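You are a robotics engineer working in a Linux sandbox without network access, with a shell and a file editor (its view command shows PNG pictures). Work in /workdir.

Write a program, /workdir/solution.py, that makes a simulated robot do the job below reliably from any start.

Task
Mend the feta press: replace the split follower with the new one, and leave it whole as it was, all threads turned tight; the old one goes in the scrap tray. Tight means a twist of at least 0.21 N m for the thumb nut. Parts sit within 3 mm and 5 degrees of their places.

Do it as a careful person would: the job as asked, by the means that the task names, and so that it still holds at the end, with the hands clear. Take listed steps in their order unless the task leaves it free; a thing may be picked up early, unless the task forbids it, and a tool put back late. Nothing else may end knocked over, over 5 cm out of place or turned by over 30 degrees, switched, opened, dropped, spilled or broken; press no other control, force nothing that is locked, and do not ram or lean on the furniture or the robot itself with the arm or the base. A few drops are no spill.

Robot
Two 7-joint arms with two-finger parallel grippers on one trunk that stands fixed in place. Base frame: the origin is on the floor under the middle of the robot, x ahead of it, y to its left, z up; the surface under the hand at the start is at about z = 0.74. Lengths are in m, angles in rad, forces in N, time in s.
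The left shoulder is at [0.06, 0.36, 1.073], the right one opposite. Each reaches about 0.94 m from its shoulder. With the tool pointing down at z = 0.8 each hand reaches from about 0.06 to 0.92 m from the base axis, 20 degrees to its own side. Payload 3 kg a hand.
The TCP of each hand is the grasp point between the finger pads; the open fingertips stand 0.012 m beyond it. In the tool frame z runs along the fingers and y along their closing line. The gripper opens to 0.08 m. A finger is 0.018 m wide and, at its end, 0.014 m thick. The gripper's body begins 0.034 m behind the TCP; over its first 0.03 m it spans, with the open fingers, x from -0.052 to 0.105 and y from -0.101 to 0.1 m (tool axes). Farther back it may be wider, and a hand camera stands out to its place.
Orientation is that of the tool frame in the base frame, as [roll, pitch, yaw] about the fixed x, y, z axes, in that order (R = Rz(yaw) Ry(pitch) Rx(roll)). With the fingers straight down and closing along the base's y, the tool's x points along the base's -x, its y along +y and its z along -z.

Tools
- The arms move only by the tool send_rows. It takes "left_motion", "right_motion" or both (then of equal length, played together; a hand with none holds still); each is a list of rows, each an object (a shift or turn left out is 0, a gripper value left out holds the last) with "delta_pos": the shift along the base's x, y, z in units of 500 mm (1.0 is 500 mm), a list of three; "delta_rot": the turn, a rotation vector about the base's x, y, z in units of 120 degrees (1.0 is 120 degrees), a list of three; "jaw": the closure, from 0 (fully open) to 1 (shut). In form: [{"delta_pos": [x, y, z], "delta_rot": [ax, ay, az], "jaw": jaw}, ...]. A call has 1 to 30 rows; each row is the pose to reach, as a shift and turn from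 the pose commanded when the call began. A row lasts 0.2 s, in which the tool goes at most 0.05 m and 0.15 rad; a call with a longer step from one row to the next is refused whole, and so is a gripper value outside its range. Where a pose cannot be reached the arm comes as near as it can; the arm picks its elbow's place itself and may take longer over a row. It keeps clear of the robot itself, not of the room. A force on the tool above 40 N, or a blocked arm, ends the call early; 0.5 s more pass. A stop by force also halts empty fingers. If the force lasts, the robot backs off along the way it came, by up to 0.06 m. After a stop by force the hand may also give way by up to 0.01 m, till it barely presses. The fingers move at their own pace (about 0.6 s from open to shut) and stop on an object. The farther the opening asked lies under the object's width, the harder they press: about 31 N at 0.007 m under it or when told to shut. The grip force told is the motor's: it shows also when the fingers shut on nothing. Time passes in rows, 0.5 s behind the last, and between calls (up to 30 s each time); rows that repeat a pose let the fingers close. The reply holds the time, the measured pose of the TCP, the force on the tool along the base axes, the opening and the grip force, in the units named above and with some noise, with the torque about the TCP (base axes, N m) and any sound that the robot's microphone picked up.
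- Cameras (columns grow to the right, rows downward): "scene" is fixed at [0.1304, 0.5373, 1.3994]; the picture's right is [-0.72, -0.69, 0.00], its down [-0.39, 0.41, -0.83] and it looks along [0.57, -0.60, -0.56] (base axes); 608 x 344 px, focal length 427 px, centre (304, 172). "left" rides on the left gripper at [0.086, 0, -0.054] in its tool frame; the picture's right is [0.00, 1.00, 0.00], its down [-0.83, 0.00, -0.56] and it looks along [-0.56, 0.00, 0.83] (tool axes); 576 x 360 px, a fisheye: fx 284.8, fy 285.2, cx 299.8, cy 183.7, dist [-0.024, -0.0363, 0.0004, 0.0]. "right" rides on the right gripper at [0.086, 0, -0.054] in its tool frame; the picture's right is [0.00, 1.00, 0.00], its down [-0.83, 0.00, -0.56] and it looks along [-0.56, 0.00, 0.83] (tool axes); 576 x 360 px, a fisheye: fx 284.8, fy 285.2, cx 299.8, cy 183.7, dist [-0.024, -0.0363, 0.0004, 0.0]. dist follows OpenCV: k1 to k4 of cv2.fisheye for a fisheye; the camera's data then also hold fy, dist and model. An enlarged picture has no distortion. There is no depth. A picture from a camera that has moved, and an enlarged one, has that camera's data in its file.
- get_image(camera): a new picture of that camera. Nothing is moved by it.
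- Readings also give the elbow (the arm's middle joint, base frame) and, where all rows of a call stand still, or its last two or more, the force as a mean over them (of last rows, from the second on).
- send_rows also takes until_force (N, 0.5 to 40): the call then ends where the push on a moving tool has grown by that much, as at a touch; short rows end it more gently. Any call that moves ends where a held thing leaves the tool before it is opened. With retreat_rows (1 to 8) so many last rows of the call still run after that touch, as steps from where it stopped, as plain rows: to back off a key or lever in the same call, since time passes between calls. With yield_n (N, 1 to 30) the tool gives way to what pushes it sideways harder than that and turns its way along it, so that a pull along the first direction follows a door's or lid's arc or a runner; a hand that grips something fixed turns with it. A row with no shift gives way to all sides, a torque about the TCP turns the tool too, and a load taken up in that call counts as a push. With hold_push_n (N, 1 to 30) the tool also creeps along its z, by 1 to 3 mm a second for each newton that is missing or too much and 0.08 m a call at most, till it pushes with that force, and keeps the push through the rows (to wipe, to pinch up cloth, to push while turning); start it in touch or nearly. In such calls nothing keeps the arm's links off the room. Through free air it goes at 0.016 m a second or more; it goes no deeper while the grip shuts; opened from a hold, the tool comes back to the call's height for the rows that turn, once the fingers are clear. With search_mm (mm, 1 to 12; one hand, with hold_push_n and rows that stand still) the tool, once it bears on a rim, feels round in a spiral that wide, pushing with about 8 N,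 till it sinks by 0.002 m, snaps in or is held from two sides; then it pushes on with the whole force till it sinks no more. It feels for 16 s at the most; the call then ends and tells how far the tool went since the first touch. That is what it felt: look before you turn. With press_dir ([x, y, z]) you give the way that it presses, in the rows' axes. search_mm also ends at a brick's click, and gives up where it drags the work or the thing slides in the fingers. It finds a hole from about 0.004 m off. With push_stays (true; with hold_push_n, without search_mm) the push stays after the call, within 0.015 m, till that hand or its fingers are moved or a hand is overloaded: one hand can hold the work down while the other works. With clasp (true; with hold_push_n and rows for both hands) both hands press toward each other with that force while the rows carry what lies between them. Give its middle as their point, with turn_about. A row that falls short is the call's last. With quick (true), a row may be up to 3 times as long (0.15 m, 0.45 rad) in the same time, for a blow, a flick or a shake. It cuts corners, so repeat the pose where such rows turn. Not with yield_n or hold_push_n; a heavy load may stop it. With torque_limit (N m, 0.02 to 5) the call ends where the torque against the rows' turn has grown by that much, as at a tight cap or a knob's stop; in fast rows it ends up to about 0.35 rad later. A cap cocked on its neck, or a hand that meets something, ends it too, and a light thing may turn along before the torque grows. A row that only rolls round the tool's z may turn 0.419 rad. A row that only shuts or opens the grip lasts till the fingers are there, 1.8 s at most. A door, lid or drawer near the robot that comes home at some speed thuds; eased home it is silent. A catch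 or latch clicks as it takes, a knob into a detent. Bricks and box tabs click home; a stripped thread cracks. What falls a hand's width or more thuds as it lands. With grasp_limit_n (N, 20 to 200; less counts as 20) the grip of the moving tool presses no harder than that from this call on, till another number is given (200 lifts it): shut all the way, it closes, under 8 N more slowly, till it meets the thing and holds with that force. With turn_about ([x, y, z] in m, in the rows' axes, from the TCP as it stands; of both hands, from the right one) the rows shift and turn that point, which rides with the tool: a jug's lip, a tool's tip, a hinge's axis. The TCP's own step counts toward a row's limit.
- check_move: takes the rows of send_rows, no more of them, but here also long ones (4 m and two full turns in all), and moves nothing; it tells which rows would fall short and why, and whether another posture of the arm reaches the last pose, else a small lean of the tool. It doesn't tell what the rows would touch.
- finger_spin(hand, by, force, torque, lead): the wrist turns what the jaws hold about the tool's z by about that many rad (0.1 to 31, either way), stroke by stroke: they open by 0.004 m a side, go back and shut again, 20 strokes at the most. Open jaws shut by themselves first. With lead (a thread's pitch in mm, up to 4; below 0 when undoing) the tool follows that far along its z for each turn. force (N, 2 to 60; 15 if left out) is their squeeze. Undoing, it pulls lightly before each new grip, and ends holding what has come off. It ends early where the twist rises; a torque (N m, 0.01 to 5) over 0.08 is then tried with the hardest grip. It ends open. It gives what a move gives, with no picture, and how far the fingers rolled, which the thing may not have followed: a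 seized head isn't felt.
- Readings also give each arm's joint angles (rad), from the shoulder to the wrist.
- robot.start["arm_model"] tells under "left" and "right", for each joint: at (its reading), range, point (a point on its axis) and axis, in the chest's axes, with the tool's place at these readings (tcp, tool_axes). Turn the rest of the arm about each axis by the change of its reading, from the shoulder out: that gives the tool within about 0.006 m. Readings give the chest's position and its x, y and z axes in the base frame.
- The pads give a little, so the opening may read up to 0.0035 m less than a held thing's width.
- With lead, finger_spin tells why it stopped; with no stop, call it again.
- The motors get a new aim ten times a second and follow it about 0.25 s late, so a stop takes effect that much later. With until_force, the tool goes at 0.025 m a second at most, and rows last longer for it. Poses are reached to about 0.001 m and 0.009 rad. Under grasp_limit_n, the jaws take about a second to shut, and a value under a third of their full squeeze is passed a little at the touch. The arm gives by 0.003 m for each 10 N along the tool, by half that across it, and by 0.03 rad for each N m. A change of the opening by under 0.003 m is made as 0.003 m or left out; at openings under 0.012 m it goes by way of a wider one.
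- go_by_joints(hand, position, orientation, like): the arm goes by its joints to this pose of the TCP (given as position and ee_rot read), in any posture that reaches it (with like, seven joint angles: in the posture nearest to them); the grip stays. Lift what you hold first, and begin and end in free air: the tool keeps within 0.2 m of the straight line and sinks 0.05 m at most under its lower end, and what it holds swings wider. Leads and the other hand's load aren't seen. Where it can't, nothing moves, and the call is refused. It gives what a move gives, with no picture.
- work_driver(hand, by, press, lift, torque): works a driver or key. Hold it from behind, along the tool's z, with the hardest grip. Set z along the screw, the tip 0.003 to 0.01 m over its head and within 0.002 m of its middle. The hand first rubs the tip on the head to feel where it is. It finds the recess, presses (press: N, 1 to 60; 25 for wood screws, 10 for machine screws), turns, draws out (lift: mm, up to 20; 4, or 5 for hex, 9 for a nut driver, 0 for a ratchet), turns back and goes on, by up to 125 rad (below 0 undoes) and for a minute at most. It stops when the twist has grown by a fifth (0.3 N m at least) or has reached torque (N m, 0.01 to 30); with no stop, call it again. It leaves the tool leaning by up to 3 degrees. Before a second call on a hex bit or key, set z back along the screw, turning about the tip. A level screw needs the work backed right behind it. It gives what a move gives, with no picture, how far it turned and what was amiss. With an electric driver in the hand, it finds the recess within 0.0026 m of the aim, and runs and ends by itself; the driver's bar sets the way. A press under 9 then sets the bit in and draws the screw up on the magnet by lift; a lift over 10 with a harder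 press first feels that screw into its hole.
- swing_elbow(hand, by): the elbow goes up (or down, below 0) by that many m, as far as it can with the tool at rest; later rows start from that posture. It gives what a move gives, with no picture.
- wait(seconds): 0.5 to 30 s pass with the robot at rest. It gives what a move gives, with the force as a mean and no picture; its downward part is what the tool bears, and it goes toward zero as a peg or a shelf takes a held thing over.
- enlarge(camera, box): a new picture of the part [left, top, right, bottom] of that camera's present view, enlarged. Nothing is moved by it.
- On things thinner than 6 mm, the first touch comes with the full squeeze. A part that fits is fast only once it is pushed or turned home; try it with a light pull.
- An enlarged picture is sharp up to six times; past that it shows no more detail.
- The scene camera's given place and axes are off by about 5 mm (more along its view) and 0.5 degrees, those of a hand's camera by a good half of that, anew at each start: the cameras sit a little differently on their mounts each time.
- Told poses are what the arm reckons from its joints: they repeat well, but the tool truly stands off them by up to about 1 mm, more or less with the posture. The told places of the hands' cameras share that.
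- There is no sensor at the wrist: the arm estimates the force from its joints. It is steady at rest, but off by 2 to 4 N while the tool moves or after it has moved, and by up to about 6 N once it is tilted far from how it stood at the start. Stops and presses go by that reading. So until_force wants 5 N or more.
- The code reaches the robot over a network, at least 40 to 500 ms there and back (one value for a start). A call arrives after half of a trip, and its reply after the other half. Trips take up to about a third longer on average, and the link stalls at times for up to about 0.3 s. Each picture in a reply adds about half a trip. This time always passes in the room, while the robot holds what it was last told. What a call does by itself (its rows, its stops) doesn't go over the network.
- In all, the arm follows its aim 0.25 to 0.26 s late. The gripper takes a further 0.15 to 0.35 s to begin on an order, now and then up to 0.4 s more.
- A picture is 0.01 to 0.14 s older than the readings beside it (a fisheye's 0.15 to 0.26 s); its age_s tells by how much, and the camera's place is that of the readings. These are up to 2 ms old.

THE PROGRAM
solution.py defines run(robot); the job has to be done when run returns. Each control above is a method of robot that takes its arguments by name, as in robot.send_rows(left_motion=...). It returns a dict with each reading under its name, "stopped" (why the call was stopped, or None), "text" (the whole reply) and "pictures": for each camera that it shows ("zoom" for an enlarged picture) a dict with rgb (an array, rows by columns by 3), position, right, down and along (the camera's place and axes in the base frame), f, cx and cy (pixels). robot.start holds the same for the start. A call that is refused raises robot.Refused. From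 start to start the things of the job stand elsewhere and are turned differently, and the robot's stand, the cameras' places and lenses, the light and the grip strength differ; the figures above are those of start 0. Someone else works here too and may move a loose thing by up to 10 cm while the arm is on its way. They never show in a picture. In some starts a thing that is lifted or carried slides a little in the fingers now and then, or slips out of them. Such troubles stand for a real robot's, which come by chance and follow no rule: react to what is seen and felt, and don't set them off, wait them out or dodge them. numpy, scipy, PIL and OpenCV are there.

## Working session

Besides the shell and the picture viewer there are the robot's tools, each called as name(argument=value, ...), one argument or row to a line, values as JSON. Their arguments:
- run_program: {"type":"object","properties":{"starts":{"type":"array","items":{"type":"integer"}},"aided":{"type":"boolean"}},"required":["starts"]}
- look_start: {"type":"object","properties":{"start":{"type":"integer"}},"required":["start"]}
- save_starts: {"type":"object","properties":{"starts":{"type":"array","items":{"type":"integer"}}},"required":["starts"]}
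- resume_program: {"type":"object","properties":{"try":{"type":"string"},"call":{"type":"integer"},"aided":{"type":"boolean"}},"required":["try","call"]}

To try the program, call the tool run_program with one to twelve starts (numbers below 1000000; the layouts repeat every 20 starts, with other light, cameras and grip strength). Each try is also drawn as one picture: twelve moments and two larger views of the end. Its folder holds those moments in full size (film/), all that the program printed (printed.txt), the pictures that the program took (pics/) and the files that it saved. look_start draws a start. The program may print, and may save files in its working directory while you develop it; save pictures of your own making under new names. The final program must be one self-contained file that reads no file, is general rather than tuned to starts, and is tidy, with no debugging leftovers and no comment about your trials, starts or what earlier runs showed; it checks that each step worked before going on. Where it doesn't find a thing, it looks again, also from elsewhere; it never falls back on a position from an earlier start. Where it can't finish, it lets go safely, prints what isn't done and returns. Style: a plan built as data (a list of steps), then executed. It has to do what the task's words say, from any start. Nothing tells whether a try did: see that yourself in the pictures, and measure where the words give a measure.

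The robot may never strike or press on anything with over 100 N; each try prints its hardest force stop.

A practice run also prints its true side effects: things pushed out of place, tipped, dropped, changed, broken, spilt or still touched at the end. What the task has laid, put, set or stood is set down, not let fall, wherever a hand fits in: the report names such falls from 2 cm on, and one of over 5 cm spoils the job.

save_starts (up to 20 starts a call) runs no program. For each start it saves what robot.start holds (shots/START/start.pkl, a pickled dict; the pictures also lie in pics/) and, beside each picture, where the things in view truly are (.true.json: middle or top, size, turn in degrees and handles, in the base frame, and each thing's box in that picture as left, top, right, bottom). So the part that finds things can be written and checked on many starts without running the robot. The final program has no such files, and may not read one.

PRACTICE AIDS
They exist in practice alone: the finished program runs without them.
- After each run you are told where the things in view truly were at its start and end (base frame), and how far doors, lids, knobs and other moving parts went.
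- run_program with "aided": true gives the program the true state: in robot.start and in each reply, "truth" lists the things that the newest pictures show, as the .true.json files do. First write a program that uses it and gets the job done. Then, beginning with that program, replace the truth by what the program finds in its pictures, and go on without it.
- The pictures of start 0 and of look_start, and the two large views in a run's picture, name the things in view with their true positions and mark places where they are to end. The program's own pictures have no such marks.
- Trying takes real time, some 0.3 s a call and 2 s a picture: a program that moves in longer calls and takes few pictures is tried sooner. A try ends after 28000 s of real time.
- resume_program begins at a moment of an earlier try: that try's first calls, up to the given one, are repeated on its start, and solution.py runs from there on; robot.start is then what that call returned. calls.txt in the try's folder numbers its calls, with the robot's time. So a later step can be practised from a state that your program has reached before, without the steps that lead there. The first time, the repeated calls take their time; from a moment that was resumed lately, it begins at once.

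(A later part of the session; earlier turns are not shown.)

```bash
cd /workdir; cat src/f_scene.py src/h_plan.py dev.py
```

```text
# ---------------------------------------------------------------- what is known of the things

TABLE = 0.74
SIDES = {"left": 1, "right": -1}
GOOD_FIT = 0.5
FLAT = [0.02, 0.02, 0, 0, 0, 0.2]
FREE = [0.01, 0.01, 0.004, 0.04, 0.04, 0.1]
IN_HAND = [0.006, 0.002, 0.006, 0.01, 0.1, 0.02]


@dataclass(eq=False)
class Thing:
    """seat: its place on the press's base. berth: how far to the press's left it is set aside."""
    name: str
    kind: Kind
    seat: np.ndarray = None
    seated: bool = False
    berth: float = 0.0
    pose: Pose = None

    @property
    def middle(self):
        return self.pose(self.kind.height / 2 * UP)


class Scene:
    def __init__(self):
        def part(name, kind, y, z, **more):
            return Thing(name, kind, np.array([0.0, y, z]) * MM, **{"seated": True, **more})

        self.board, self.base, self.tray = Thing("board", BOARD), Thing("press", BASE), Thing("scrap tray", TRAY)
        self.hoop = part("hoop", HOOP, 0, 20)
        self.studs = {name: part(f"{name} stud", STUD, side * STUD_SPAN, 158) for name, side in SIDES.items()}
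        parts = [part("split follower", FOLLOWER, 0, 20, berth=0.3),
                 part("new follower", FOLLOWER, 0, 20, berth=-0.3, seated=False),
                 part("crossbar", BAR, 0, 110)]
        for name, side in SIDES.items():
            parts += [part(f"{name} spacer", SPACER, side * STUD_SPAN, 126, berth=side * 0.16),
                      part(f"{name} nut", NUT, side * STUD_SPAN, 146, berth=side * 0.24)]
        self.parts = {thing.name: thing for thing in parts}

    @property
    def assembled(self):
        return [thing for thing in (self.hoop, *self.parts.values()) if thing.seated]

    @property
    def top(self):
        """The height that a hand or its load must clear to pass over the press."""
        return TABLE + BOARD.height + BASE.height + NUT.height

    def seat_of(self, thing):
        return self.base.pose * Pose(thing.seat)

    def put(self, thing, pose):
        """Note where a thing is; what sits on the press goes with it."""
        if thing is self.base:
            pose = Pose(pose.p, turn(wrap(pose.yaw, np.pi)))
            for part in (*self.assembled, *self.studs.values()):
                height = pose(part.seat)[2] if part.pose is None else part.pose.p[2]
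                part.pose = Pose(at_height(pose(part.seat), height), pose.R)
        thing.pose = pose

    def shape_of(self, thing):
        if thing is not self.base:
            return thing.kind.shape
        solids = [solid for part in self.assembled for solid in part.kind.shape.solids_at(part.seat)]
        return replace(BASE.shape, solids=BASE.shape.solids + solids)

    def others(self, thing):
        """Everything of known place that stands above the board, but for this thing."""
        own = [thing, *(self.assembled if thing is self.base else ())]
        return [other for other in (self.base, self.hoop, self.tray, *self.parts.values())
                if other.pose is not None and other not in own]

    def screens(self, arm, thing):
        if arm.held:
            arm.held.pose = arm.tool * arm.grip
        return [(hand_shape(arm.opening), arm.tool)] + [
            (other.kind.shape, other.pose) for other in self.others(thing) if other is not self.tray]

    def clearance(self, points, thing):
        return min(other.kind.shape.clearance(other.pose.inverse()(points)) for other in self.others(thing))

    def floor(self, point, thing):
        """The height on which a loose thing rests at this point."""
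        if thing is self.board:
            return TABLE
        for ground, thickness in ((self.base, 20 * MM), (self.tray, 4 * MM), (self.board, BOARD.height)):
            if ground.pose is not None and ground is not thing and (ground is self.board or thing.seat is not None):
                if ground.kind.shape.solids[0].distances(ground.pose.inverse()(point[None]))[0] < 0:
                    return ground.pose.p[2] + thickness
        return TABLE

    def grounded(self, thing, pose, eye):
        """The pose slid along the line of sight until the thing stands on something."""
        ray = pose(thing.kind.height / 2 * UP) - eye
        return pose.shifted(ray * (self.floor(pose.p, thing) - pose.p[2]) / ray[2])

    def seek(self, arm, thing, centre, reach, yaw=0.0, spread=np.pi):
        """Search a wide picture round the centre, and check the likely places in an enlarged one."""
        view, kind = arm.look(), thing.kind
        shape, screens = self.shape_of(thing), self.screens(arm, thing)
        size = max(np.max(solid.half) for solid in shape.solids)
        spread = min(spread, kind.period / 2)
        yaws = yaw + np.linspace(-spread, spread, 2 * int(np.ceil(spread * size / (2.5 * kind.grain))) + 1)
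        guesses = [Pose(at_height(centre, TABLE + BOARD.height / 2), turn(angle)) for angle in yaws]
        freedom = np.multiply(FLAT, [1, 1, 1, 1, 1, kind.period > 0])
        fits = [view.refine(shape, self.grounded(thing, pose, view.eye), freedom, 1.5 * kind.grain, screens)
                for pose in view.search(shape, guesses, reach, kind.grain, screens, keep=6)]
        tried = [other.pose.p for other in self.others(thing) if other.kind is kind]
        for fit in sorted(fits, key=lambda fit: -fit.support):
            if fit.support > GOOD_FIT and all(gap(fit.pose.p, point) > size / 2 for point in tried):
                tried.append(fit.pose.p)
                if self.gauge(arm, thing, fit.pose):
                    return True
        return False

    def measure(self, arm, thing, guesses, freedom, reach, axes=np.eye(3), plane=(0, 1)):
        """Fit the thing in an enlarged picture, within reach of the guesses. Returns view and fit, or None."""
        shape, screens = self.shape_of(thing), self.screens(arm, thing)
        view = arm.look_closely(shape.outline(guesses[0], arm.tool(arm.camera.p), coarse=2.5)[0], reach + 2 * MM)
        if view is None:
            return None
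        freedom = np.multiply(freedom, [1, 1, 1, 1, 1, thing.kind.period > 0])
        grain = min(0.7 * shape.step, 2 * MM)
        fits = [view.refine(shape, pose, freedom, 2 * grain, screens, axes)
                for pose in view.search(shape, guesses, reach, grain, screens, axes[list(plane)], keep=2)]
        fit = max(fits, key=lambda fit: fit.support, default=None)
        return (view, fit) if fit and fit.support > GOOD_FIT else None

    def gauge(self, arm, thing, guess=None, reach=0.012):
        """Measure a standing thing near where it is thought to be, and note its pose."""
        guess = guess or thing.pose
        guesses = [Pose(guess.p, turn(guess.yaw + skew)) for skew in ([0, -0.04, 0.04] if thing.kind.period else [0])]
        loose = thing.name in self.parts and not (thing.seated and thing.kind is FOLLOWER)
        seen = self.measure(arm, thing, guesses, FREE if loose else FLAT, reach)
        if seen:
            self.put(thing, seen[1].pose)
        return seen is not None

    def gauge_held(self, arm):
        """Measure how the held thing sits between the fingers."""
        tool = arm.tool
        for leans, reach in (([0], 0.004), ([0, -0.1, 0.1, -0.2, 0.2, -0.35, 0.35], 0.015)):
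            guesses = [tool * Pose(np.zeros(3), spin([0, lean, 0])) * arm.grip for lean in leans]
            seen = self.measure(arm, arm.held, guesses, IN_HAND, reach, tool.R.T, (0, 2))
            if seen:
                arm.held.pose, arm.grip = seen[1].pose, tool.inverse() * seen[1].pose
                return True
        return False


# ---------------------------------------------------------------- the plan

ATTEMPTS = 4
PLAN = [
    ("find the press, the tray and the new follower", Job.survey),
    ("check the right hand's camera", Job.calibrate, "right"),
    ("check the left hand's camera", Job.calibrate, "left"),
    ("unscrew the left thumb nut", Job.unscrew, "left nut"),
    ("set the left thumb nut aside", Job.set_aside, "left nut"),
    ("unscrew the right thumb nut", Job.unscrew, "right nut"),
    ("set the right thumb nut aside", Job.set_aside, "right nut"),
    ("take off the right spacer", Job.set_aside, "right spacer"),
    ("take off the left spacer", Job.set_aside, "left spacer"),
    ("take off the crossbar", Job.set_aside, "crossbar"),
    ("put the split follower in the scrap tray", Job.scrap, "split follower"),
    ("put the new follower in the hoop", Job.put_on, "new follower"),
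    ("put the crossbar back", Job.put_on, "crossbar"),
    ("put the left spacer back", Job.put_on, "left spacer"),
    ("put the right spacer back", Job.put_on, "right spacer"),
    ("set the right thumb nut on its stud", Job.put_on, "right nut"),
    ("run the right thumb nut down", Job.run_down, "right nut"),
    ("set the left thumb nut on its stud", Job.put_on, "left nut"),
    ("run the left thumb nut down", Job.run_down, "left nut"),
    ("tighten the left thumb nut", Job.tighten, "left nut"),
    ("tighten the right thumb nut", Job.tighten, "right nut"),
    ("take the hands away", Job.withdraw),
]


def attempt(robot, action, *arguments):
    """Try one action; says what went wrong, if anything did."""
    try:
        action(*arguments)
        return True
    except (Trouble, robot.Refused) as trouble:
        print(f"Trouble: {trouble}")
        return False


def run(robot):
    job = Job(robot)
    for index, (_, action, *arguments) in enumerate(PLAN):
        for _ in range(ATTEMPTS):
            if attempt(robot, action, job, *arguments):
                break
            any(attempt(robot, job.recover) for _ in range(ATTEMPTS))
        else:
            attempt(robot, job.withdraw)
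            print("Not done: " + "; ".join(step[0] for step in PLAN[index:-1]) + ".")
            return
    print("The press has its new follower and is tight again; the split one is in the scrap tray.")


# ================= development hooks
import pickle as _pk, time as _tm, traceback as _tb
_L=None; _N=[0]; _J=[None]; _TR=[None]
def _log(*a):
    global _L
    if _L is None: _L=open('log.txt','w')
    j=_J[0]; t=max(x.reply['time'] for x in j.arms.values()) if j else 0
    print('%6.1f'%t,*a,file=_L,flush=True)
def _r(v,k=1000,d=1): return np.round(np.asarray(v)*k,d).tolist()
def _draw(view,shape,pose,screens,name,text):
    im=view.picture['rgb'][:,:,::-1].copy()
    if pose is not None:
        for u in view.project(shape.outline(pose,view.eye,screens)[0]): cv2.circle(im,tuple(np.clip(u*16,-1e6,1e6).astype(int).tolist()),18,(0,0,255),-1,cv2.LINE_AA,4)
    cv2.putText(im,text,(4,im.shape[0]-8),0,0.8,(0,255,0),2); cv2.imwrite(name+'.jpg',im,[1,80])
class _Rob:
    def __init__(s,r): s.r=r; s.start=r.start; s.Refused=r.Refused; s.n=0
    def __getattr__(s,k):
        def f(**kw):
            s.n+=1; o=getattr(s.r,k)(**kw)
            if o.get('truth'): _TR[0]=o['truth']
            h=[l for l in o['text'].split('\n') if 'heard' in l]
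            if h: _log('   HEARD',h)
            return o
        return f
_init=Job.__init__
def _ji(s,robot): _init(s,_Rob(robot)); _J[0]=s
Job.__init__=_ji
_send=Arm.send
def _s(s,steps,opening=None,**kw):
    st=_send(s,steps,opening,**kw); t=s.tool
    _log('  #%d'%s.robot.n,s.hand[0],'n%d'%len(steps),'' if opening is None else 'o%.0f'%(opening*1000),_r(t.p),'y%.2f'%s.yaw,'e',_r(t.p-s.aim.p),'F',s.read('force').tolist(),'Tz',s.read('wrist_torque')[2],'w%.1f'%(s.opening*1000),'j7 %.2f'%s.read('joint angles')[6],('STOP '+st[:150]) if st else '')
    return st
Arm.send=_s
_ref=View.refine; _last=[]
def _rf(v,shape,pose,freedom,slack,screens=(),axes=np.eye(3)):
    f=_ref(v,shape,pose,freedom,slack,screens,axes); _last.append((v,shape,f,screens)); return f
View.refine=_rf
_lc=Arm.look_closely; _lk=Arm.look; _V=[None]
def _lc2(s,*a): _V[0]=_lc(s,*a); return _V[0]
def _lk2(s): _V[0]=_lk(s); _V.append(_V[0]); return _V[0]
Arm.look_closely=_lc2; Arm.look=_lk2
_NAMES={'nut':'thumb nut','spacer':'nylon spacer','hoop':'cheese hoop','press':'press base','board':'press board'}
def _truth(thing,p):
    if not _TR[0]: return ''
    n=_NAMES.get(thing.name.split()[-1],thing.name); c=[t for t in _TR[0] if t['name']==n]
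    if not c: return ''
    t=min(c,key=lambda t:gap(t['centre'],p)); return 'TRUE d%s tilt %s'%(_r(p-np.array(t['centre'])),t['tilt'])
def _dump(name,view,arm,thing,sc,**kw):
    _pk.dump(dict(pic=view.picture,mount=arm.mount,tool=(arm.tool.p,arm.tool.R),opening=arm.opening,thing=thing.name,truth=_TR[0],
        things={t.name:(t.pose.p,t.pose.R,t.seated) for t in [sc.board,sc.base,sc.tray,sc.hoop,*sc.studs.values(),*sc.parts.values()] if t.pose is not None},**kw),open(name+'.pkl','wb'))
_me=Scene.measure
def _m(s,arm,thing,guesses,*a,**k):
    _last.clear(); r=_me(s,arm,thing,guesses,*a,**k); _N[0]+=1; name='%03d_%s_%s'%(_N[0],arm.hand[0],thing.name.replace(' ','_'))
    if not _last:
        _log(' GAUGE',name,'nothing')
        if _V[0] is not None: _draw(_V[0],None,None,(),name+'_X','none')
        return r
    v,sh,f,scr=max(_last,key=lambda x:x[2].support)
    _log(' GAUGE',name,'OK' if r else 'FAIL','%.2f'%f.support,_r(f.pose.p),'d',_r(f.pose.p-guesses[0].p),'yaw %.1f tilt %.1f'%(np.degrees(f.pose.yaw),np.degrees(f.pose.tilt)),
         ('grip %s'%_r(arm.tool.inverse()(f.pose.p))) if arm.held is thing else '',_truth(thing,f.pose(thing.kind.height/2*UP)))
    _draw(v,sh,f.pose,scr,name+('' if r else '_X'),'%.2f'%f.support)
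    if f.support<0.6: _dump(name,v,arm,thing,s,guess=(guesses[0].p,guesses[0].R))
    return r
Scene.measure=_m
_se=Scene.seek
def _sk(s,arm,thing,centre,*a,**k):
    _N[0]+=1; name='%03d_%s_seek_%s'%(_N[0],arm.hand[0],thing.name.replace(' ','_')); t0=_tm.process_time()
    r=_se(s,arm,thing,centre,*a,**k); v=_V.pop()
    _log(' SEEK',name,r,_r(thing.pose.p) if r else '','cpu %.1f'%(_tm.process_time()-t0))
    _draw(v,s.shape_of(thing),thing.pose if r else None,(),name,str(r)); _dump(name,v,arm,thing,s,centre=centre)
    return r
Scene.seek=_sk
_ca=Arm.calibrate
def _c(s,*a): r=_ca(s,*a); _log(' MOUNT',s.hand,_r(s.mount),_r(r)); return r
Arm.calibrate=_c
_wr=Job.wring
def _w(arm): r=_wr(arm); _log(' WRING %.2f'%r); print('wring %.2f'%r); return r
Job.wring=staticmethod(_w)
_at=attempt
def attempt(robot,action,*a):
    _log('STEP',action.__name__,*a[1:])
    def act(*b):
        try: return action(*b)
        except Exception as e: _log('TROUBLE',repr(e)[:300], '' if isinstance(e,Trouble) else _tb.format_exc()); raise
    return _at(robot,act,*a)
```

```bash
cd /workdir; cat src/g_job.py
```

```text
# ---------------------------------------------------------------- the work

PITCH = 1.25 * MM
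THREAD_LENGTH = 7 * MM
STROKE = 4.0
NUT_OPENING = NUT.width + 12 * MM
TIGHT = 0.21
TOUCH = 6
CALIBRATION_VIEWS = [(2.1, 0.025, 0), (0.7, 0.025, 0), (-0.7, 0.025, 0), (-2.1, 0.025, 0),
                     (-1.0, 0.08, 0.04), (1.0, 0.14, -0.04)]
LOOKOUTS = np.array([(0, 0), (0, 1), (0, -1), (-1, 0), (-1, 1), (-1, -1), (1, 0), (1, 1), (1, -1), (0, 2), (0, -2)])
PROBES = [(0, 0), (0, 0), (1, 0), (-1, 0), (0, 1), (0, -1), (1.4, 1.4), (-1.4, -1.4), (1.4, -1.4), (-1.4, 1.4)]


class Job:
    def __init__(self, robot):
        self.scene = Scene()
        self.arms = {hand: Arm(robot, hand) for hand in SIDES}
        self.arm = self.arms["left"]
        self.blocked = []

    # -------- getting about

    def cruise(self, arm):
        """The least height of the TCP at which the hand and its load pass over everything."""
        return self.scene.top + 0.02 + max(FINGERTIP, arm.held.kind.grip if arm.held else 0)

    def travel(self, arm, target, opening=None):
        """Go up, across and down to the target."""
        turning = np.linalg.norm(rotvec(target.R @ arm.aim.R.T)) > 0.1
        if turning or gap(arm.aim.p, target.p) > 0.015:
            if arm.aim.p[2] < self.cruise(arm) - MM:
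                arm.rise(self.cruise(arm) - arm.aim.p[2])
            if target.p[2] < self.cruise(arm) - MM:
                arm.move(Pose(at_height(target.p, self.cruise(arm)), target.R), opening)
                opening = None
        arm.move(target, opening)

    def rest(self, arm):
        home = Pose(np.array([0.42, arm.side * 0.46, 1.05]), down())
        if gap(arm.aim.p, home.p) > 0.01:
            self.travel(arm, home)

    def use(self, arm):
        """Make room for this arm."""
        for other in self.arms.values():
            if other is not arm:
                self.rest(other)
        self.arm = arm
        return arm

    def nearest(self, *points):
        return min(self.arms.values(), key=lambda arm: max(gap(arm.shoulder, point) for point in points))

    def roomy_yaw(self, arm, thing, pose):
        """The tool's yaw that leaves the hand most room when it holds the thing at this pose."""
        if thing.kind is BAR:
            return wrap(pose.yaw, np.pi) - arm.side * np.pi / 2
        points, place = hand_points(self.wide(thing)), pose(thing.kind.grip * UP)

        def merit(yaw):
            return min(self.scene.clearance(Pose(place, down(yaw))(points), thing), 0.02) - 0.003 * abs(yaw)

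        return max(arm.side * np.arange(-2.0, 1.05, 0.1), key=merit)

    @staticmethod
    def wide(thing):
        return thing.kind.width + 0.02

    # -------- finding things

    def find(self, arm, thing):
        """Look for a thing that isn't where it was thought to be, from one place after another."""
        scene = self.scene
        if thing.seated:
            self.find(arm, scene.base)
            if thing.name not in scene.parts or scene.gauge(arm, thing, reach=0.02):
                return
        behind = -0.03 if arm.held and arm.held.kind is FOLLOWER else 0.06
        last = thing.pose
        for offset in LOOKOUTS * 0.16:
            centre = last.p + [*offset, 0]
            lookout = at_height(centre - [behind, 0, 0], self.cruise(arm) + 0.06)
            if gap(lookout, arm.shoulder) < REACH and 0.25 < lookout[0] < scene.board.pose.p[0] + 0.15:
                self.travel(arm, Pose(lookout, down()))
                if scene.seek(arm, thing, centre, 0.13, last.yaw):
                    thing.seated = False
                    return
        raise Trouble(f"the {thing.name} was not found")

    def stays(self, arm, thing):
        """Look at the thing: is it still where the hand is making for?"""
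        before = thing.pose.p
        if not self.scene.gauge(arm, thing):
            self.find(arm, thing)
            return False
        return gap(before, thing.pose.p) < 4 * MM

    def sight(self, arm, thing, offset, yaw):
        """Measure a thing from where it lies at this offset in the tool's frame, until it keeps its place."""
        for _ in range(5):
            self.travel(arm, Pose(thing.pose(thing.kind.height * UP) - down(yaw) @ offset, down(yaw)))
            if self.stays(arm, thing):
                return
        raise Trouble(f"the {thing.name} could not be measured")

    # -------- taking and setting down

    def approach(self, arm, thing, yaw=None):
        """Bring the open fingers round the thing, following it if it has been moved."""
        for _ in range(6):
            if gap(arm.shoulder, thing.pose.p) > REACH:
                raise Trouble(f"the {thing.name} is out of the {arm.hand} hand's reach")
            grip = self.grip_pose(arm, thing, yaw)
            self.travel(arm, Pose(at_height(grip.p, thing.pose.p[2] + thing.kind.height + 0.04), grip.R),
                        self.wide(thing))
            if not self.stays(arm, thing):
                continue
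            yaw_now = None if thing.kind is BAR else arm.yaw
            if arm.go(self.grip_pose(arm, thing, yaw_now), step=0.005, until_force=8):
                arm.rise(0.03)
            elif self.stays(arm, thing):
                arm.settle(self.grip_pose(arm, thing, yaw_now), 0.6 * MM)
                return
            else:
                arm.rise(0.04)
        raise Trouble(f"the fingers did not get round the {thing.name}")

    def grip_pose(self, arm, thing, yaw=None):
        yaw = self.roomy_yaw(arm, thing, thing.pose) if yaw is None else yaw
        return Pose(thing.pose(thing.kind.grip * UP), down(yaw))

    def pick(self, arm, thing):
        """Take the thing and lift it clear."""
        self.approach(arm, thing)
        arm.fingers(0, grasp_limit_n=200)
        if abs(arm.opening - thing.kind.width) > 4 * MM:
            raise Trouble(f"the fingers missed the {thing.name}")
        arm.held, arm.grip = thing, arm.tool.inverse() * thing.pose
        arm.grip.p[1] = 0.0
        seated, thing.seated, gripped = thing.seated, False, arm.aim
        if seated:
            arm.rise(self.entry(thing) - thing.pose.p[2] + 0.008, step=0.006)
        arm.rise(0.015, step=0.01)
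        if seated and thing.kind is NUT and not self.scene.gauge(arm, self.stud_of(thing), reach=0.005):
            arm.go(gripped, step=2 * MM, until_force=10)
            self.release(arm)
            thing.seated = True
            self.unscrew(thing.name)
            raise Trouble(f"the {thing.name} was still on its thread")
        self.check_hold(arm)

    def check_hold(self, arm):
        if abs(arm.opening - arm.held.kind.width) > 4 * MM or not self.scene.gauge_held(arm):
            raise Trouble(f"the {arm.held.name} is not in the hand as it should be")

    def carrying(self, arm, place, yaw):
        """The tool's pose, near this yaw, that stands the held thing upright at the place."""
        rotation = down(yaw)
        lean = np.cross(rotation @ arm.grip.R[:, 2], UP)
        if np.linalg.norm(lean) > (0.005 if arm.held.kind is BAR else 0.025):
            rotation = spin(lean) @ rotation
        if arm.held.kind is BAR:
            rotation = turn(wrap(place.yaw - Pose(place.p, rotation @ arm.grip.R).yaw, np.pi)) @ rotation
        return Pose(place.p - rotation @ arm.grip.p, rotation)

    def lower(self, arm, target, step=2 * MM, force=TOUCH):
        """Lower the held thing until it bears; returns how far above the target that was."""
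        arm.go(target.shifted(-3 * MM * UP), step=step, until_force=force)
        if abs(arm.opening - arm.held.kind.width) > 4 * MM:
            raise Trouble(f"the {arm.held.name} has left the fingers")
        return arm.tool.p[2] - target.p[2]

    def release(self, arm):
        thing, arm.held = arm.held, None
        thing.pose = arm.tool * arm.grip
        arm.fingers(self.wide(thing) - 4 * MM)
        arm.rise(thing.kind.height - thing.kind.grip + 0.04, step=0.02)

    def set_down(self, arm, place):
        thing, yaw = arm.held, self.roomy_yaw(arm, arm.held, place)
        self.travel(arm, self.carrying(arm, place, yaw).shifted(0.03 * UP))
        if abs(arm.opening - thing.kind.width) > 4 * MM:
            raise Trouble(f"the {thing.name} has left the fingers")
        self.scene.gauge_held(arm)
        target = self.carrying(arm, place, yaw)
        arm.go(target.shifted(8 * MM * UP), step=0.005, until_force=8)
        if not any(self.lower(arm, target) < 5 * MM for _ in range(2)):
            self.blocked.append(place.p)
            raise Trouble(f"something is in the way under the {thing.name}")
        self.release(arm)
        if not self.scene.gauge(arm, thing):
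            raise Trouble(f"the {thing.name} is not standing where it was set down")

    def berth(self, arm, thing):
        """A free place on the table in front of the board."""
        board = self.scene.board.pose
        front = BOARD.shape.solids[0].half[0] + 0.04 + np.min(thing.kind.shape.solids[0].half)
        wish = np.clip(board.inverse()(self.scene.base.pose.p)[1] + thing.berth, -0.3, 0.34)
        outline = thing.kind.shape.outline(Pose(np.zeros(3)), -UP)[0]
        for nearer, aside in sorted(grid(np.arange(0, 0.11, 0.02), np.arange(-0.3, 0.31, 0.02)), key=np.linalg.norm):
            place = board * Pose(np.array([-front - nearer, wish + aside, 0.0]))
            tool = Pose(place(thing.kind.grip * UP), down(self.roomy_yaw(arm, thing, place)))
            if (gap(place.p, arm.shoulder) < REACH - 0.05 and all(gap(place.p, p) > 0.05 for p in self.blocked)
                    and self.scene.clearance(place(outline), thing) > 0.03
                    and self.scene.clearance(tool(hand_points(self.wide(thing))), thing) > 0.012):
                return place
        raise Trouble(f"there is no free place for the {thing.name}")

    def fetch(self, thing, goal):
        """Take the thing with the hand that also reaches the goal, by way of the table if neither does."""
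        arm = self.nearest(thing.pose.p, goal)
        if max(gap(arm.shoulder, thing.pose.p), gap(arm.shoulder, goal)) > REACH:
            arm = self.use(self.nearest(thing.pose.p))
            self.pick(arm, thing)
            thing.berth = 0.0
            self.set_down(arm, self.berth(arm, thing))
            arm = self.nearest(thing.pose.p, goal)
        self.pick(self.use(arm), thing)
        return arm

    # -------- fitting parts

    def entry(self, thing):
        """The height at which the part's foot meets the hoop or the studs."""
        return self.scene.base.pose.p[2] + (self.scene.hoop.seat[2] + HOOP.height if thing.kind is FOLLOWER
                                            else BASE.height)

    def stud_of(self, thing):
        return min(self.scene.studs.values(), key=lambda stud: gap(stud.seat, thing.seat))

    def measure_seat(self, arm, thing, yaw):
        """Where the held part has to go, from a look at the hoop or the studs beside it."""
        scene = self.scene
        if thing.kind is FOLLOWER:
            self.sight(arm, scene.hoop, [0.05, 0, self.cruise(arm) - self.entry(thing)], yaw)
            return scene.hoop.pose
        if thing.kind is BAR:
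            beside = np.sign(down(yaw)[0, 1]) * 0.045
            for stud in scene.studs.values():
                self.sight(arm, stud, [0.03, beside, self.cruise(arm) - self.entry(thing)], yaw)
            left, right = (stud.pose.p for stud in scene.studs.values())
            if abs(gap(left, right) - 2 * STUD_SPAN * MM) > 2.5 * MM:
                raise Trouble("the press was moved between the looks at its studs")
            scene.put(scene.base, Pose(at_height((left + right) / 2, scene.base.pose.p[2]),
                                       turn(np.arctan2(right[0] - left[0], left[1] - right[1]))))
            return scene.seat_of(thing)
        stud = self.stud_of(thing)
        self.sight(arm, stud, [0, 0, thing.kind.grip + 0.022], yaw)
        return Pose(at_height(stud.pose.p, scene.seat_of(thing).p[2] + THREAD_LENGTH * (thing.kind is NUT)))

    def insert(self, arm, seat, yaw):
        """Lower the held part into its seat; where it lands on the rim, try a little to the side."""
        thing = arm.held
        depth = self.entry(thing) - seat.p[2]
        for probe in PROBES:
            self.check_hold(arm)
            target = self.carrying(arm, seat.shifted(1.2 * MM * np.array([*probe, 0])), yaw)
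            over = target.shifted((depth + 3 * MM) * UP)
            if gap(arm.aim.p, over.p) > 5 * MM:
                arm.move(Pose(at_height(over.p, arm.aim.p[2]), over.R))
            arm.settle(over)
            arm.go(target.shifted(max(0, depth - 8 * MM) * UP), step=MM, until_force=TOUCH)
            left = arm.tool.p[2] - target.p[2]
            for force in (TOUCH, 10):
                if 2 * MM < left < depth - 2.5 * MM:
                    left = self.lower(arm, target, 3 * MM, force)
            if left <= 2 * MM:
                return
            arm.move(Pose(at_height(arm.aim.p, over.p[2]), arm.aim.R), step=0.006)
        raise Trouble(f"the {thing.name} does not go into its place")

    def centre_follower(self, arm):
        """Nudge the follower, and the loose hoop with it, to the middle of the base."""
        offset = at_height(self.scene.base.pose.p - (arm.tool * arm.grip).p, 0)
        if MM < np.linalg.norm(offset) < 5 * MM:
            arm.go(arm.aim.shifted(offset + MM * UP), step=MM, until_force=TOUCH)

    # -------- turning nuts

    def ring(self, arm, nut, wound):
        """Stand the open fingers round the nut, the wrist wound so far from its middle; returns the nut's rise."""
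        if gap(arm.aim.p, nut.pose.p) > 5 * MM or arm.aim.p[2] > nut.pose.p[2] + 0.025:
            self.approach(arm, nut, 0.0)
        if arm.roll(arm.middle_yaw + wound - arm.yaw, opening=NUT_OPENING):
            raise Trouble(f"the hand was stopped while going round the {nut.name}")
        if not self.stays(arm, nut):
            arm.rise(0.04)
            raise Trouble(f"the {nut.name} has been moved")
        arm.settle(self.grip_pose(arm, nut, arm.yaw), 0.6 * MM)
        return nut.pose.p[2] - self.scene.seat_of(nut).p[2]

    @staticmethod
    def stroke(arm, by, squeeze=200, **options):
        """Grip the nut and turn it, following the thread."""
        return arm.roll(by, by * PITCH / (2 * np.pi), 0, grasp_limit_n=squeeze, **options)

    @staticmethod
    def wring(arm):
        """Twist the nut clockwise in small steps; returns the twist that it bore, read as the fingers open."""
        arm.fingers(0, grasp_limit_n=200)
        slack = arm.read("wrist_torque")[2]
        for _ in range(6):
            if arm.roll(-0.035) or arm.read("wrist_torque")[2] > slack + 2 * TIGHT:
                break
        loaded = arm.twist()
        arm.fingers(NUT_OPENING)
        return loaded - arm.twist()

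    def leave_nut(self, arm):
        arm.fingers(NUT_OPENING)
        arm.rise(0.04)

    # -------- the steps of the plan

    def survey(self):
        scene = self.scene
        for spread, height in ((0.2, 1.1), (0.16, 1.2), (0.3, 1.05)):
            for arm in self.arms.values():
                self.travel(arm, Pose(np.array([0.45, arm.side * spread, height]), down()), FULL_OPENING)
            for arm in self.arms.values():
                if scene.board.pose is None:
                    scene.seek(arm, scene.board, np.array([0.62, 0, TABLE]), (0.14, 0.26), spread=0.25)
            if scene.board.pose is None:
                continue
            wanted = [(scene.base, "left right", (0.1, 0.25)), (scene.tray, "left right", (0.13, 0.35)),
                      (scene.parts["new follower"], "right left", (0.15, 0.35))]
            for thing, hands, reach in wanted:
                for hand in hands.split():
                    if thing.pose is None:
                        scene.seek(self.arms[hand], thing, scene.board.pose.p, reach, scene.board.pose.yaw)
            if all(thing.pose is not None for thing, _, _ in wanted):
                return
        raise Trouble("the board, the press, the tray and the new follower were not all found")

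    def calibrate(self, hand):
        """Find how the hand's camera sits on its mount, from views all round the nearer nut."""
        arm, nut = self.use(self.arms[hand]), self.scene.parts[f"{hand} nut"]
        self.sight(arm, nut, [0, 0, 0.04], 0.0)
        middle, crown = arm.middle_yaw, NUT.height * UP
        views, crowns = [], []
        for wound, height, aside in CALIBRATION_VIEWS:
            rotation = down(middle + wound)
            arm.move(Pose(nut.pose.p + crown - rotation @ [0, aside, height], rotation))
            seen = self.scene.measure(arm, nut, [Pose(nut.pose.p)], [0.01, 0.01, 0.01, 0, 0, 0], 0.015)
            if seen:
                views.append(seen[0])
                crowns.append(seen[1].pose.p + crown)
        if len(views) < len(CALIBRATION_VIEWS) - 1:
            raise Trouble(f"the {nut.name} was not seen from all sides")
        nut.pose = Pose(arm.calibrate(views, crowns, self.scene.seat_of(nut).p[2] + NUT.height) - crown)
        self.scene.gauge(arm, self.scene.base)

    def unscrew(self, name):
        nut = self.scene.parts[name]
        arm, spare = self.use(self.nearest(nut.pose.p)), 2
        for _ in range(16):
            if self.ring(arm, nut, -STROKE / 2) > THREAD_LENGTH - 0.8 * MM:
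                if spare == 0:
                    return self.leave_nut(arm)
                spare -= 1
            self.stroke(arm, STROKE)
        raise Trouble(f"the {name} does not come off its thread")

    def set_aside(self, name):
        thing = self.scene.parts[name]
        arm = self.use(self.nearest(thing.pose.p))
        self.pick(arm, thing)
        self.set_down(arm, self.berth(arm, thing))

    def scrap(self, name):
        thing, tray = self.scene.parts[name], self.scene.tray
        arm = self.fetch(thing, tray.pose.p)
        self.sight(arm, tray, [0.04, 0, self.cruise(arm) - tray.pose.p[2] - TRAY.height], 0.0)
        self.set_down(arm, Pose(at_height(tray.pose.p, self.scene.floor(tray.pose.p, thing))))
        if not self.scene.gauge(arm, tray) or gap(tray.pose.p, thing.pose.p) > 0.022:
            raise Trouble(f"the {name} is not in the tray")

    def put_on(self, name):
        scene, thing = self.scene, self.scene.parts[name]
        arm = self.fetch(thing, scene.seat_of(thing).p)
        yaw = self.roomy_yaw(arm, thing, scene.seat_of(thing))
        seat = self.measure_seat(arm, thing, yaw)
        if thing.kind is FOLLOWER:
            scene.gauge(arm, scene.base)
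            yaw = self.roomy_yaw(arm, thing, seat)
        self.insert(arm, seat, yaw)
        if thing.kind is FOLLOWER:
            self.centre_follower(arm)
        self.release(arm)
        thing.seated = True
        if not scene.gauge(arm, thing) or abs(thing.pose.p[2] - seat.p[2]) > 2.5 * MM or thing.pose.tilt > 0.08:
            raise Trouble(f"the {name} does not sit in its place")

    def run_down(self, name):
        """Screw the nut on until it nearly bears on its spacer."""
        nut = self.scene.parts[name]
        arm = self.use(self.nearest(nut.pose.p))
        for count in range(14):
            rise = self.ring(arm, nut, STROKE / 2)
            if rise < 1.3 * MM:
                return self.leave_nut(arm)
            if count == 5 and rise > THREAD_LENGTH - 1.5 * MM:
                self.leave_nut(arm)
                self.put_on(name)
                break
            self.stroke(arm, -STROKE)
        raise Trouble(f"the {name} does not run down its thread")

    def tighten(self, name):
        nut = self.scene.parts[name]
        arm = self.use(self.nearest(nut.pose.p))
        for _ in range(10):
            rise = self.ring(arm, nut, STROKE / 4)
            if self.stroke(arm, -STROKE / 2, 25, rate=0.12, torque_limit=0.35) or rise < 0.6 * MM:
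                arm.fingers(NUT_OPENING)
                if self.ring(arm, nut, 0.0) < MM and self.wring(arm) > 1.3 * TIGHT:
                    return self.leave_nut(arm)
        raise Trouble(f"the {name} does not get tight")

    def withdraw(self):
        for arm in self.arms.values():
            self.rest(arm)

    # -------- when a step fails

    def recover(self):
        """Free the working hand: set down what it holds, open it and lift it clear."""
        arm = self.arm
        arm.pause()
        if arm.held and abs(arm.opening - arm.held.kind.width) < 0.012:
            self.set_down(arm, self.berth(arm, arm.held))
            return
        if arm.held:
            arm.held.pose = Pose(at_height(arm.tool.p, self.scene.floor(arm.tool.p, arm.held)), arm.held.pose.R)
            arm.held = None
        arm.go(arm.aim.shifted(max(0, self.cruise(arm) - arm.aim.p[2]) * UP), max(arm.opening, NUT_OPENING))
```

```bash
cd /workdir; ls runs runs/010 runs/010/* | head -40; grep -l "left the tool" runs/*/*/log.txt; for f in $(grep -l "left the tool" runs/*/*/log.txt); do echo $f; grep -n -B14 -A6 "left the tool" $f | cut -c1-220 | head -60; done
```

```text
runs:
002_start0
003_start0
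004_start0
005_start0
006_start0
007_start1
008_start12
008_start15
008_start18
008_start2
009_start1
009_start12
009_start15
009_start18
009_start2
009_start3
010_start12
010_start15
010_start18
010_start2
010_start4
010_start5
010_start6
010_start7
011_start1
011_start12
011_start15
011_start2ls: cannot access 'runs/010': No such file or directory
ls: cannot access 'runs/010/*': No such file or directory
grep: runs/*/*/log.txt: No such file or directory
grep: runs/*/*/log.txt: No such file or directory
```

```bash
cd /workdir; cat exp1.py; cat fake.py
```

```text
def run(robot):
    job=Job(robot); T=robot.start['truth']
    nuts=sorted([np.array(t['centre']) for t in T if t['name']=='thumb nut'],key=lambda c:c[1])
    key=int(round([t for t in T if t['name']=='press base'][0]['centre'][1]*1000))
    hand,n,lim={161:('left',1,200),-124:('right',0,200),34:('right',0,20),29:('left',1,25)}.get(key,('left',1,200))
    n=nuts[n]; arm=job.use(job.arms[hand]); L=open('log.txt','w')
    def tr(tag):
        g=robot.get_image(camera=hand)['truth']
        nn=[t for t in g if t['name']=='thumb nut' and gap(t['centre'],n)<0.06]
        bb=[t for t in g if t['name']=='press base']
        y=np.degrees(arm.tool.yaw)
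        print(tag,'t%.0f'%arm.reply['time'],'aim %.1f hand %.1f'%(np.degrees(arm.aim.yaw),y),'nut',nn[0]['yaw'],'rel %.0f'%((y-nn[0]['yaw'])%45),'w%.1f'%(arm.opening*1000),'g',arm.read('grip_force'),'T',arm.read('wrist_torque').tolist(),'F',arm.read('force').tolist(),nn[0]['centre'],[(t['centre'][:2],t['yaw']) for t in bb],file=L,flush=True)
    job.travel(arm,Pose(at_height(n,0.95),down()),0.046)
    arm.roll(arm.middle_yaw-1.0-arm.yaw)
    arm.settle(Pose(at_height(n,0.909),arm.aim.R)); tr('start')
    arm.fingers(0,grasp_limit_n=200); tr('grip')
    for i in range(14): arm.roll(0.03); tr('undo')
    for i in range(14): arm.roll(0.12); tr('undo')
    arm.fingers(0.043); tr('open'); arm.fingers(0,grasp_limit_n=lim); tr('grip')
    for i in range(10): arm.roll(-0.12); tr('do')
    for i in range(50): arm.roll(-0.04); tr('do')
    arm.fingers(0.043); tr('open'); arm.fingers(0,grasp_limit_n=200); tr('grip')
    for i in range(25): arm.roll(0.04); tr('undo')
    arm.fingers(0.043); tr('open')
"kinematic stand-in to catch logic errors"
import sys,pickle,numpy as np
import clean as S
from clean import *
st=pickle.load(open('shots/0/start.pkl','rb'))
def trial(bx,by,px,py,yaw):
    base=Pose(np.array([px,py,.749]),turn(yaw))
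    W={'board':Pose(np.array([bx,by,.74])),'press':base,'scrap tray':Pose(np.array([bx+.04,by+.26,.749]))}
    sc=Scene()
    for t in [sc.hoop,*sc.studs.values(),*sc.parts.values()]: W[t.name]=base*Pose(t.seat)
    W['new follower']=Pose(np.array([bx,by-.2,.749]))
    class R:
        Refused=type('R',(Exception,),{}); start=st; t=0; calls=0; pics=0
        tool={h:Pose(np.array(st[h+'_position']),Rotation.from_euler('xyz',st[h+'_ee_rot']).as_matrix()) for h in SIDES}
        j7={'left':.27,'right':.3}; w={'left':.08,'right':.08}; held={'left':None,'right':None}; tz=0
        def rep(s,stop=None):
            o={'stopped':stop,'time':s.t}
            for h in SIDES: o.update({h+'_position':s.tool[h].p.copy(),h+'_ee_rot':Rotation.from_matrix(s.tool[h].R).as_euler('xyz'),h+'_grip_width':s.w[h],h+'_joint angles':[0]*6+[s.j7[h]],h+'_wrist_torque':[0,0,s.tz]})
            return o
        def wait(s,seconds): s.t+=seconds; return s.rep()
        def send_rows(s,until_force=None,torque_limit=None,grasp_limit_n=None,**kw):
            (k,rows),=kw.items(); h=k[:-7]; T0=s.tool[h]; assert 1<=len(rows)<=30,len(rows); s.t+=.8; s.calls+=1
            for r in rows:
                s.t+=.2
                if 'jaw' in r:
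                    s.t+=.5; s.w[h]=.08*(1-r['jaw']); s.held[h]=None; s.tz=0
                    if r['jaw']==1:
                        for n,t in sc.parts.items():
                            if np.linalg.norm(W[n](t.kind.grip*UP)-s.tool[h].p)<.004: s.held[h]=n; s.w[h]=t.kind.width; s.g=s.tool[h].inverse()*W[n]
                T=Pose(T0.p+np.array(r.get('delta_pos',[0,0,0]))*.5,spin(np.array(r.get('delta_rot',[0,0,0]))*np.radians(120))@T0.R)
                d=rotvec(T.R@s.tool[h].R.T); dp=T.p-s.tool[h].p
                assert np.linalg.norm(dp)<=.05 and np.linalg.norm(d)<=(.419 if np.hypot(*dp[:2])<1e-4 else .15),(dp,d)
                assert gap(T.p,[.06,.36*SIDES[h]])<.83,(h,T.p)
                n=s.held[h]
                if n:
                    P=T*s.g; t=sc.parts[n]; seat=(base*Pose(t.seat)).p
                    if t.kind is NUT and gap(P.p,seat)<.003 and abs(d[2])>.02:
                        z=W[n].p[2]+d[2]*PITCH/2/np.pi; W[n]=Pose(at_height(seat,np.clip(z,seat[2],seat[2]+.007))); s.g=T.inverse()*W[n]
                        if z<seat[2]:
                            s.tz=min(.5,s.tz+.15)
                            if torque_limit: return s.rep('torque')
                    else:
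                        fl=seat[2]+.007*(t.kind is NUT) if gap(P.p,seat)<.003 else .753 if gap(P.p,W['scrap tray'].p)<.05 else .74
                        if P.p[2]<fl-.0015 and dp[2]<0: s.tool[h]=T.shifted((fl-P.p[2])*UP); W[n]=s.tool[h]*s.g; return s.rep('force')
                        W[n]=P
                s.j7[h]+=d[2]*SIDES[h]; assert -3.5<s.j7[h]<1.95,s.j7
                s.tool[h]=T
            return s.rep()
    rob=R()
    def measure(s,arm,thing,guesses,*a,**k):
        rob.t+=.5; rob.pics+=1; s.screens(arm,thing)
        cam=arm.tool*arm.camera
        return (View({**arm.lens,'position':cam.p,**dict(zip(('right','down','along'),cam.R.T))},arm.mount),Fit(W[thing.name],.9)) if np.linalg.norm(W[thing.name].p-guesses[0].p)<.02 else None
    def seek(s,arm,thing,*a,**k): s.put(thing,W[thing.name]); return True
    Scene.measure=measure; Scene.seek=seek
    sd=Job.set_down if not hasattr(Job,'_sd') else Job._sd; Job._sd=sd
    def sd2(s,arm,place): print(arm.hand[0],arm.held.name[:9],np.round(place.p[:2],2).tolist(),end='; '); sd(s,arm,place)
    Job.set_down=sd2
    run(rob); print('t',round(rob.t),'calls',rob.calls,'pics',rob.pics,[np.round(np.linalg.norm(W[n].p-(base*Pose(t.seat)).p)*1000,1) for n,t in sc.parts.items()])
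trial(.648,-.005,.638,-.045,-.17); trial(.571,.09,.6,.16,.2); trial(.584,-.148,.575,-.124,.3); trial(.677,-.02,.69,.03,-.4); trial(.59,.069,.55,.136,-.4)
```

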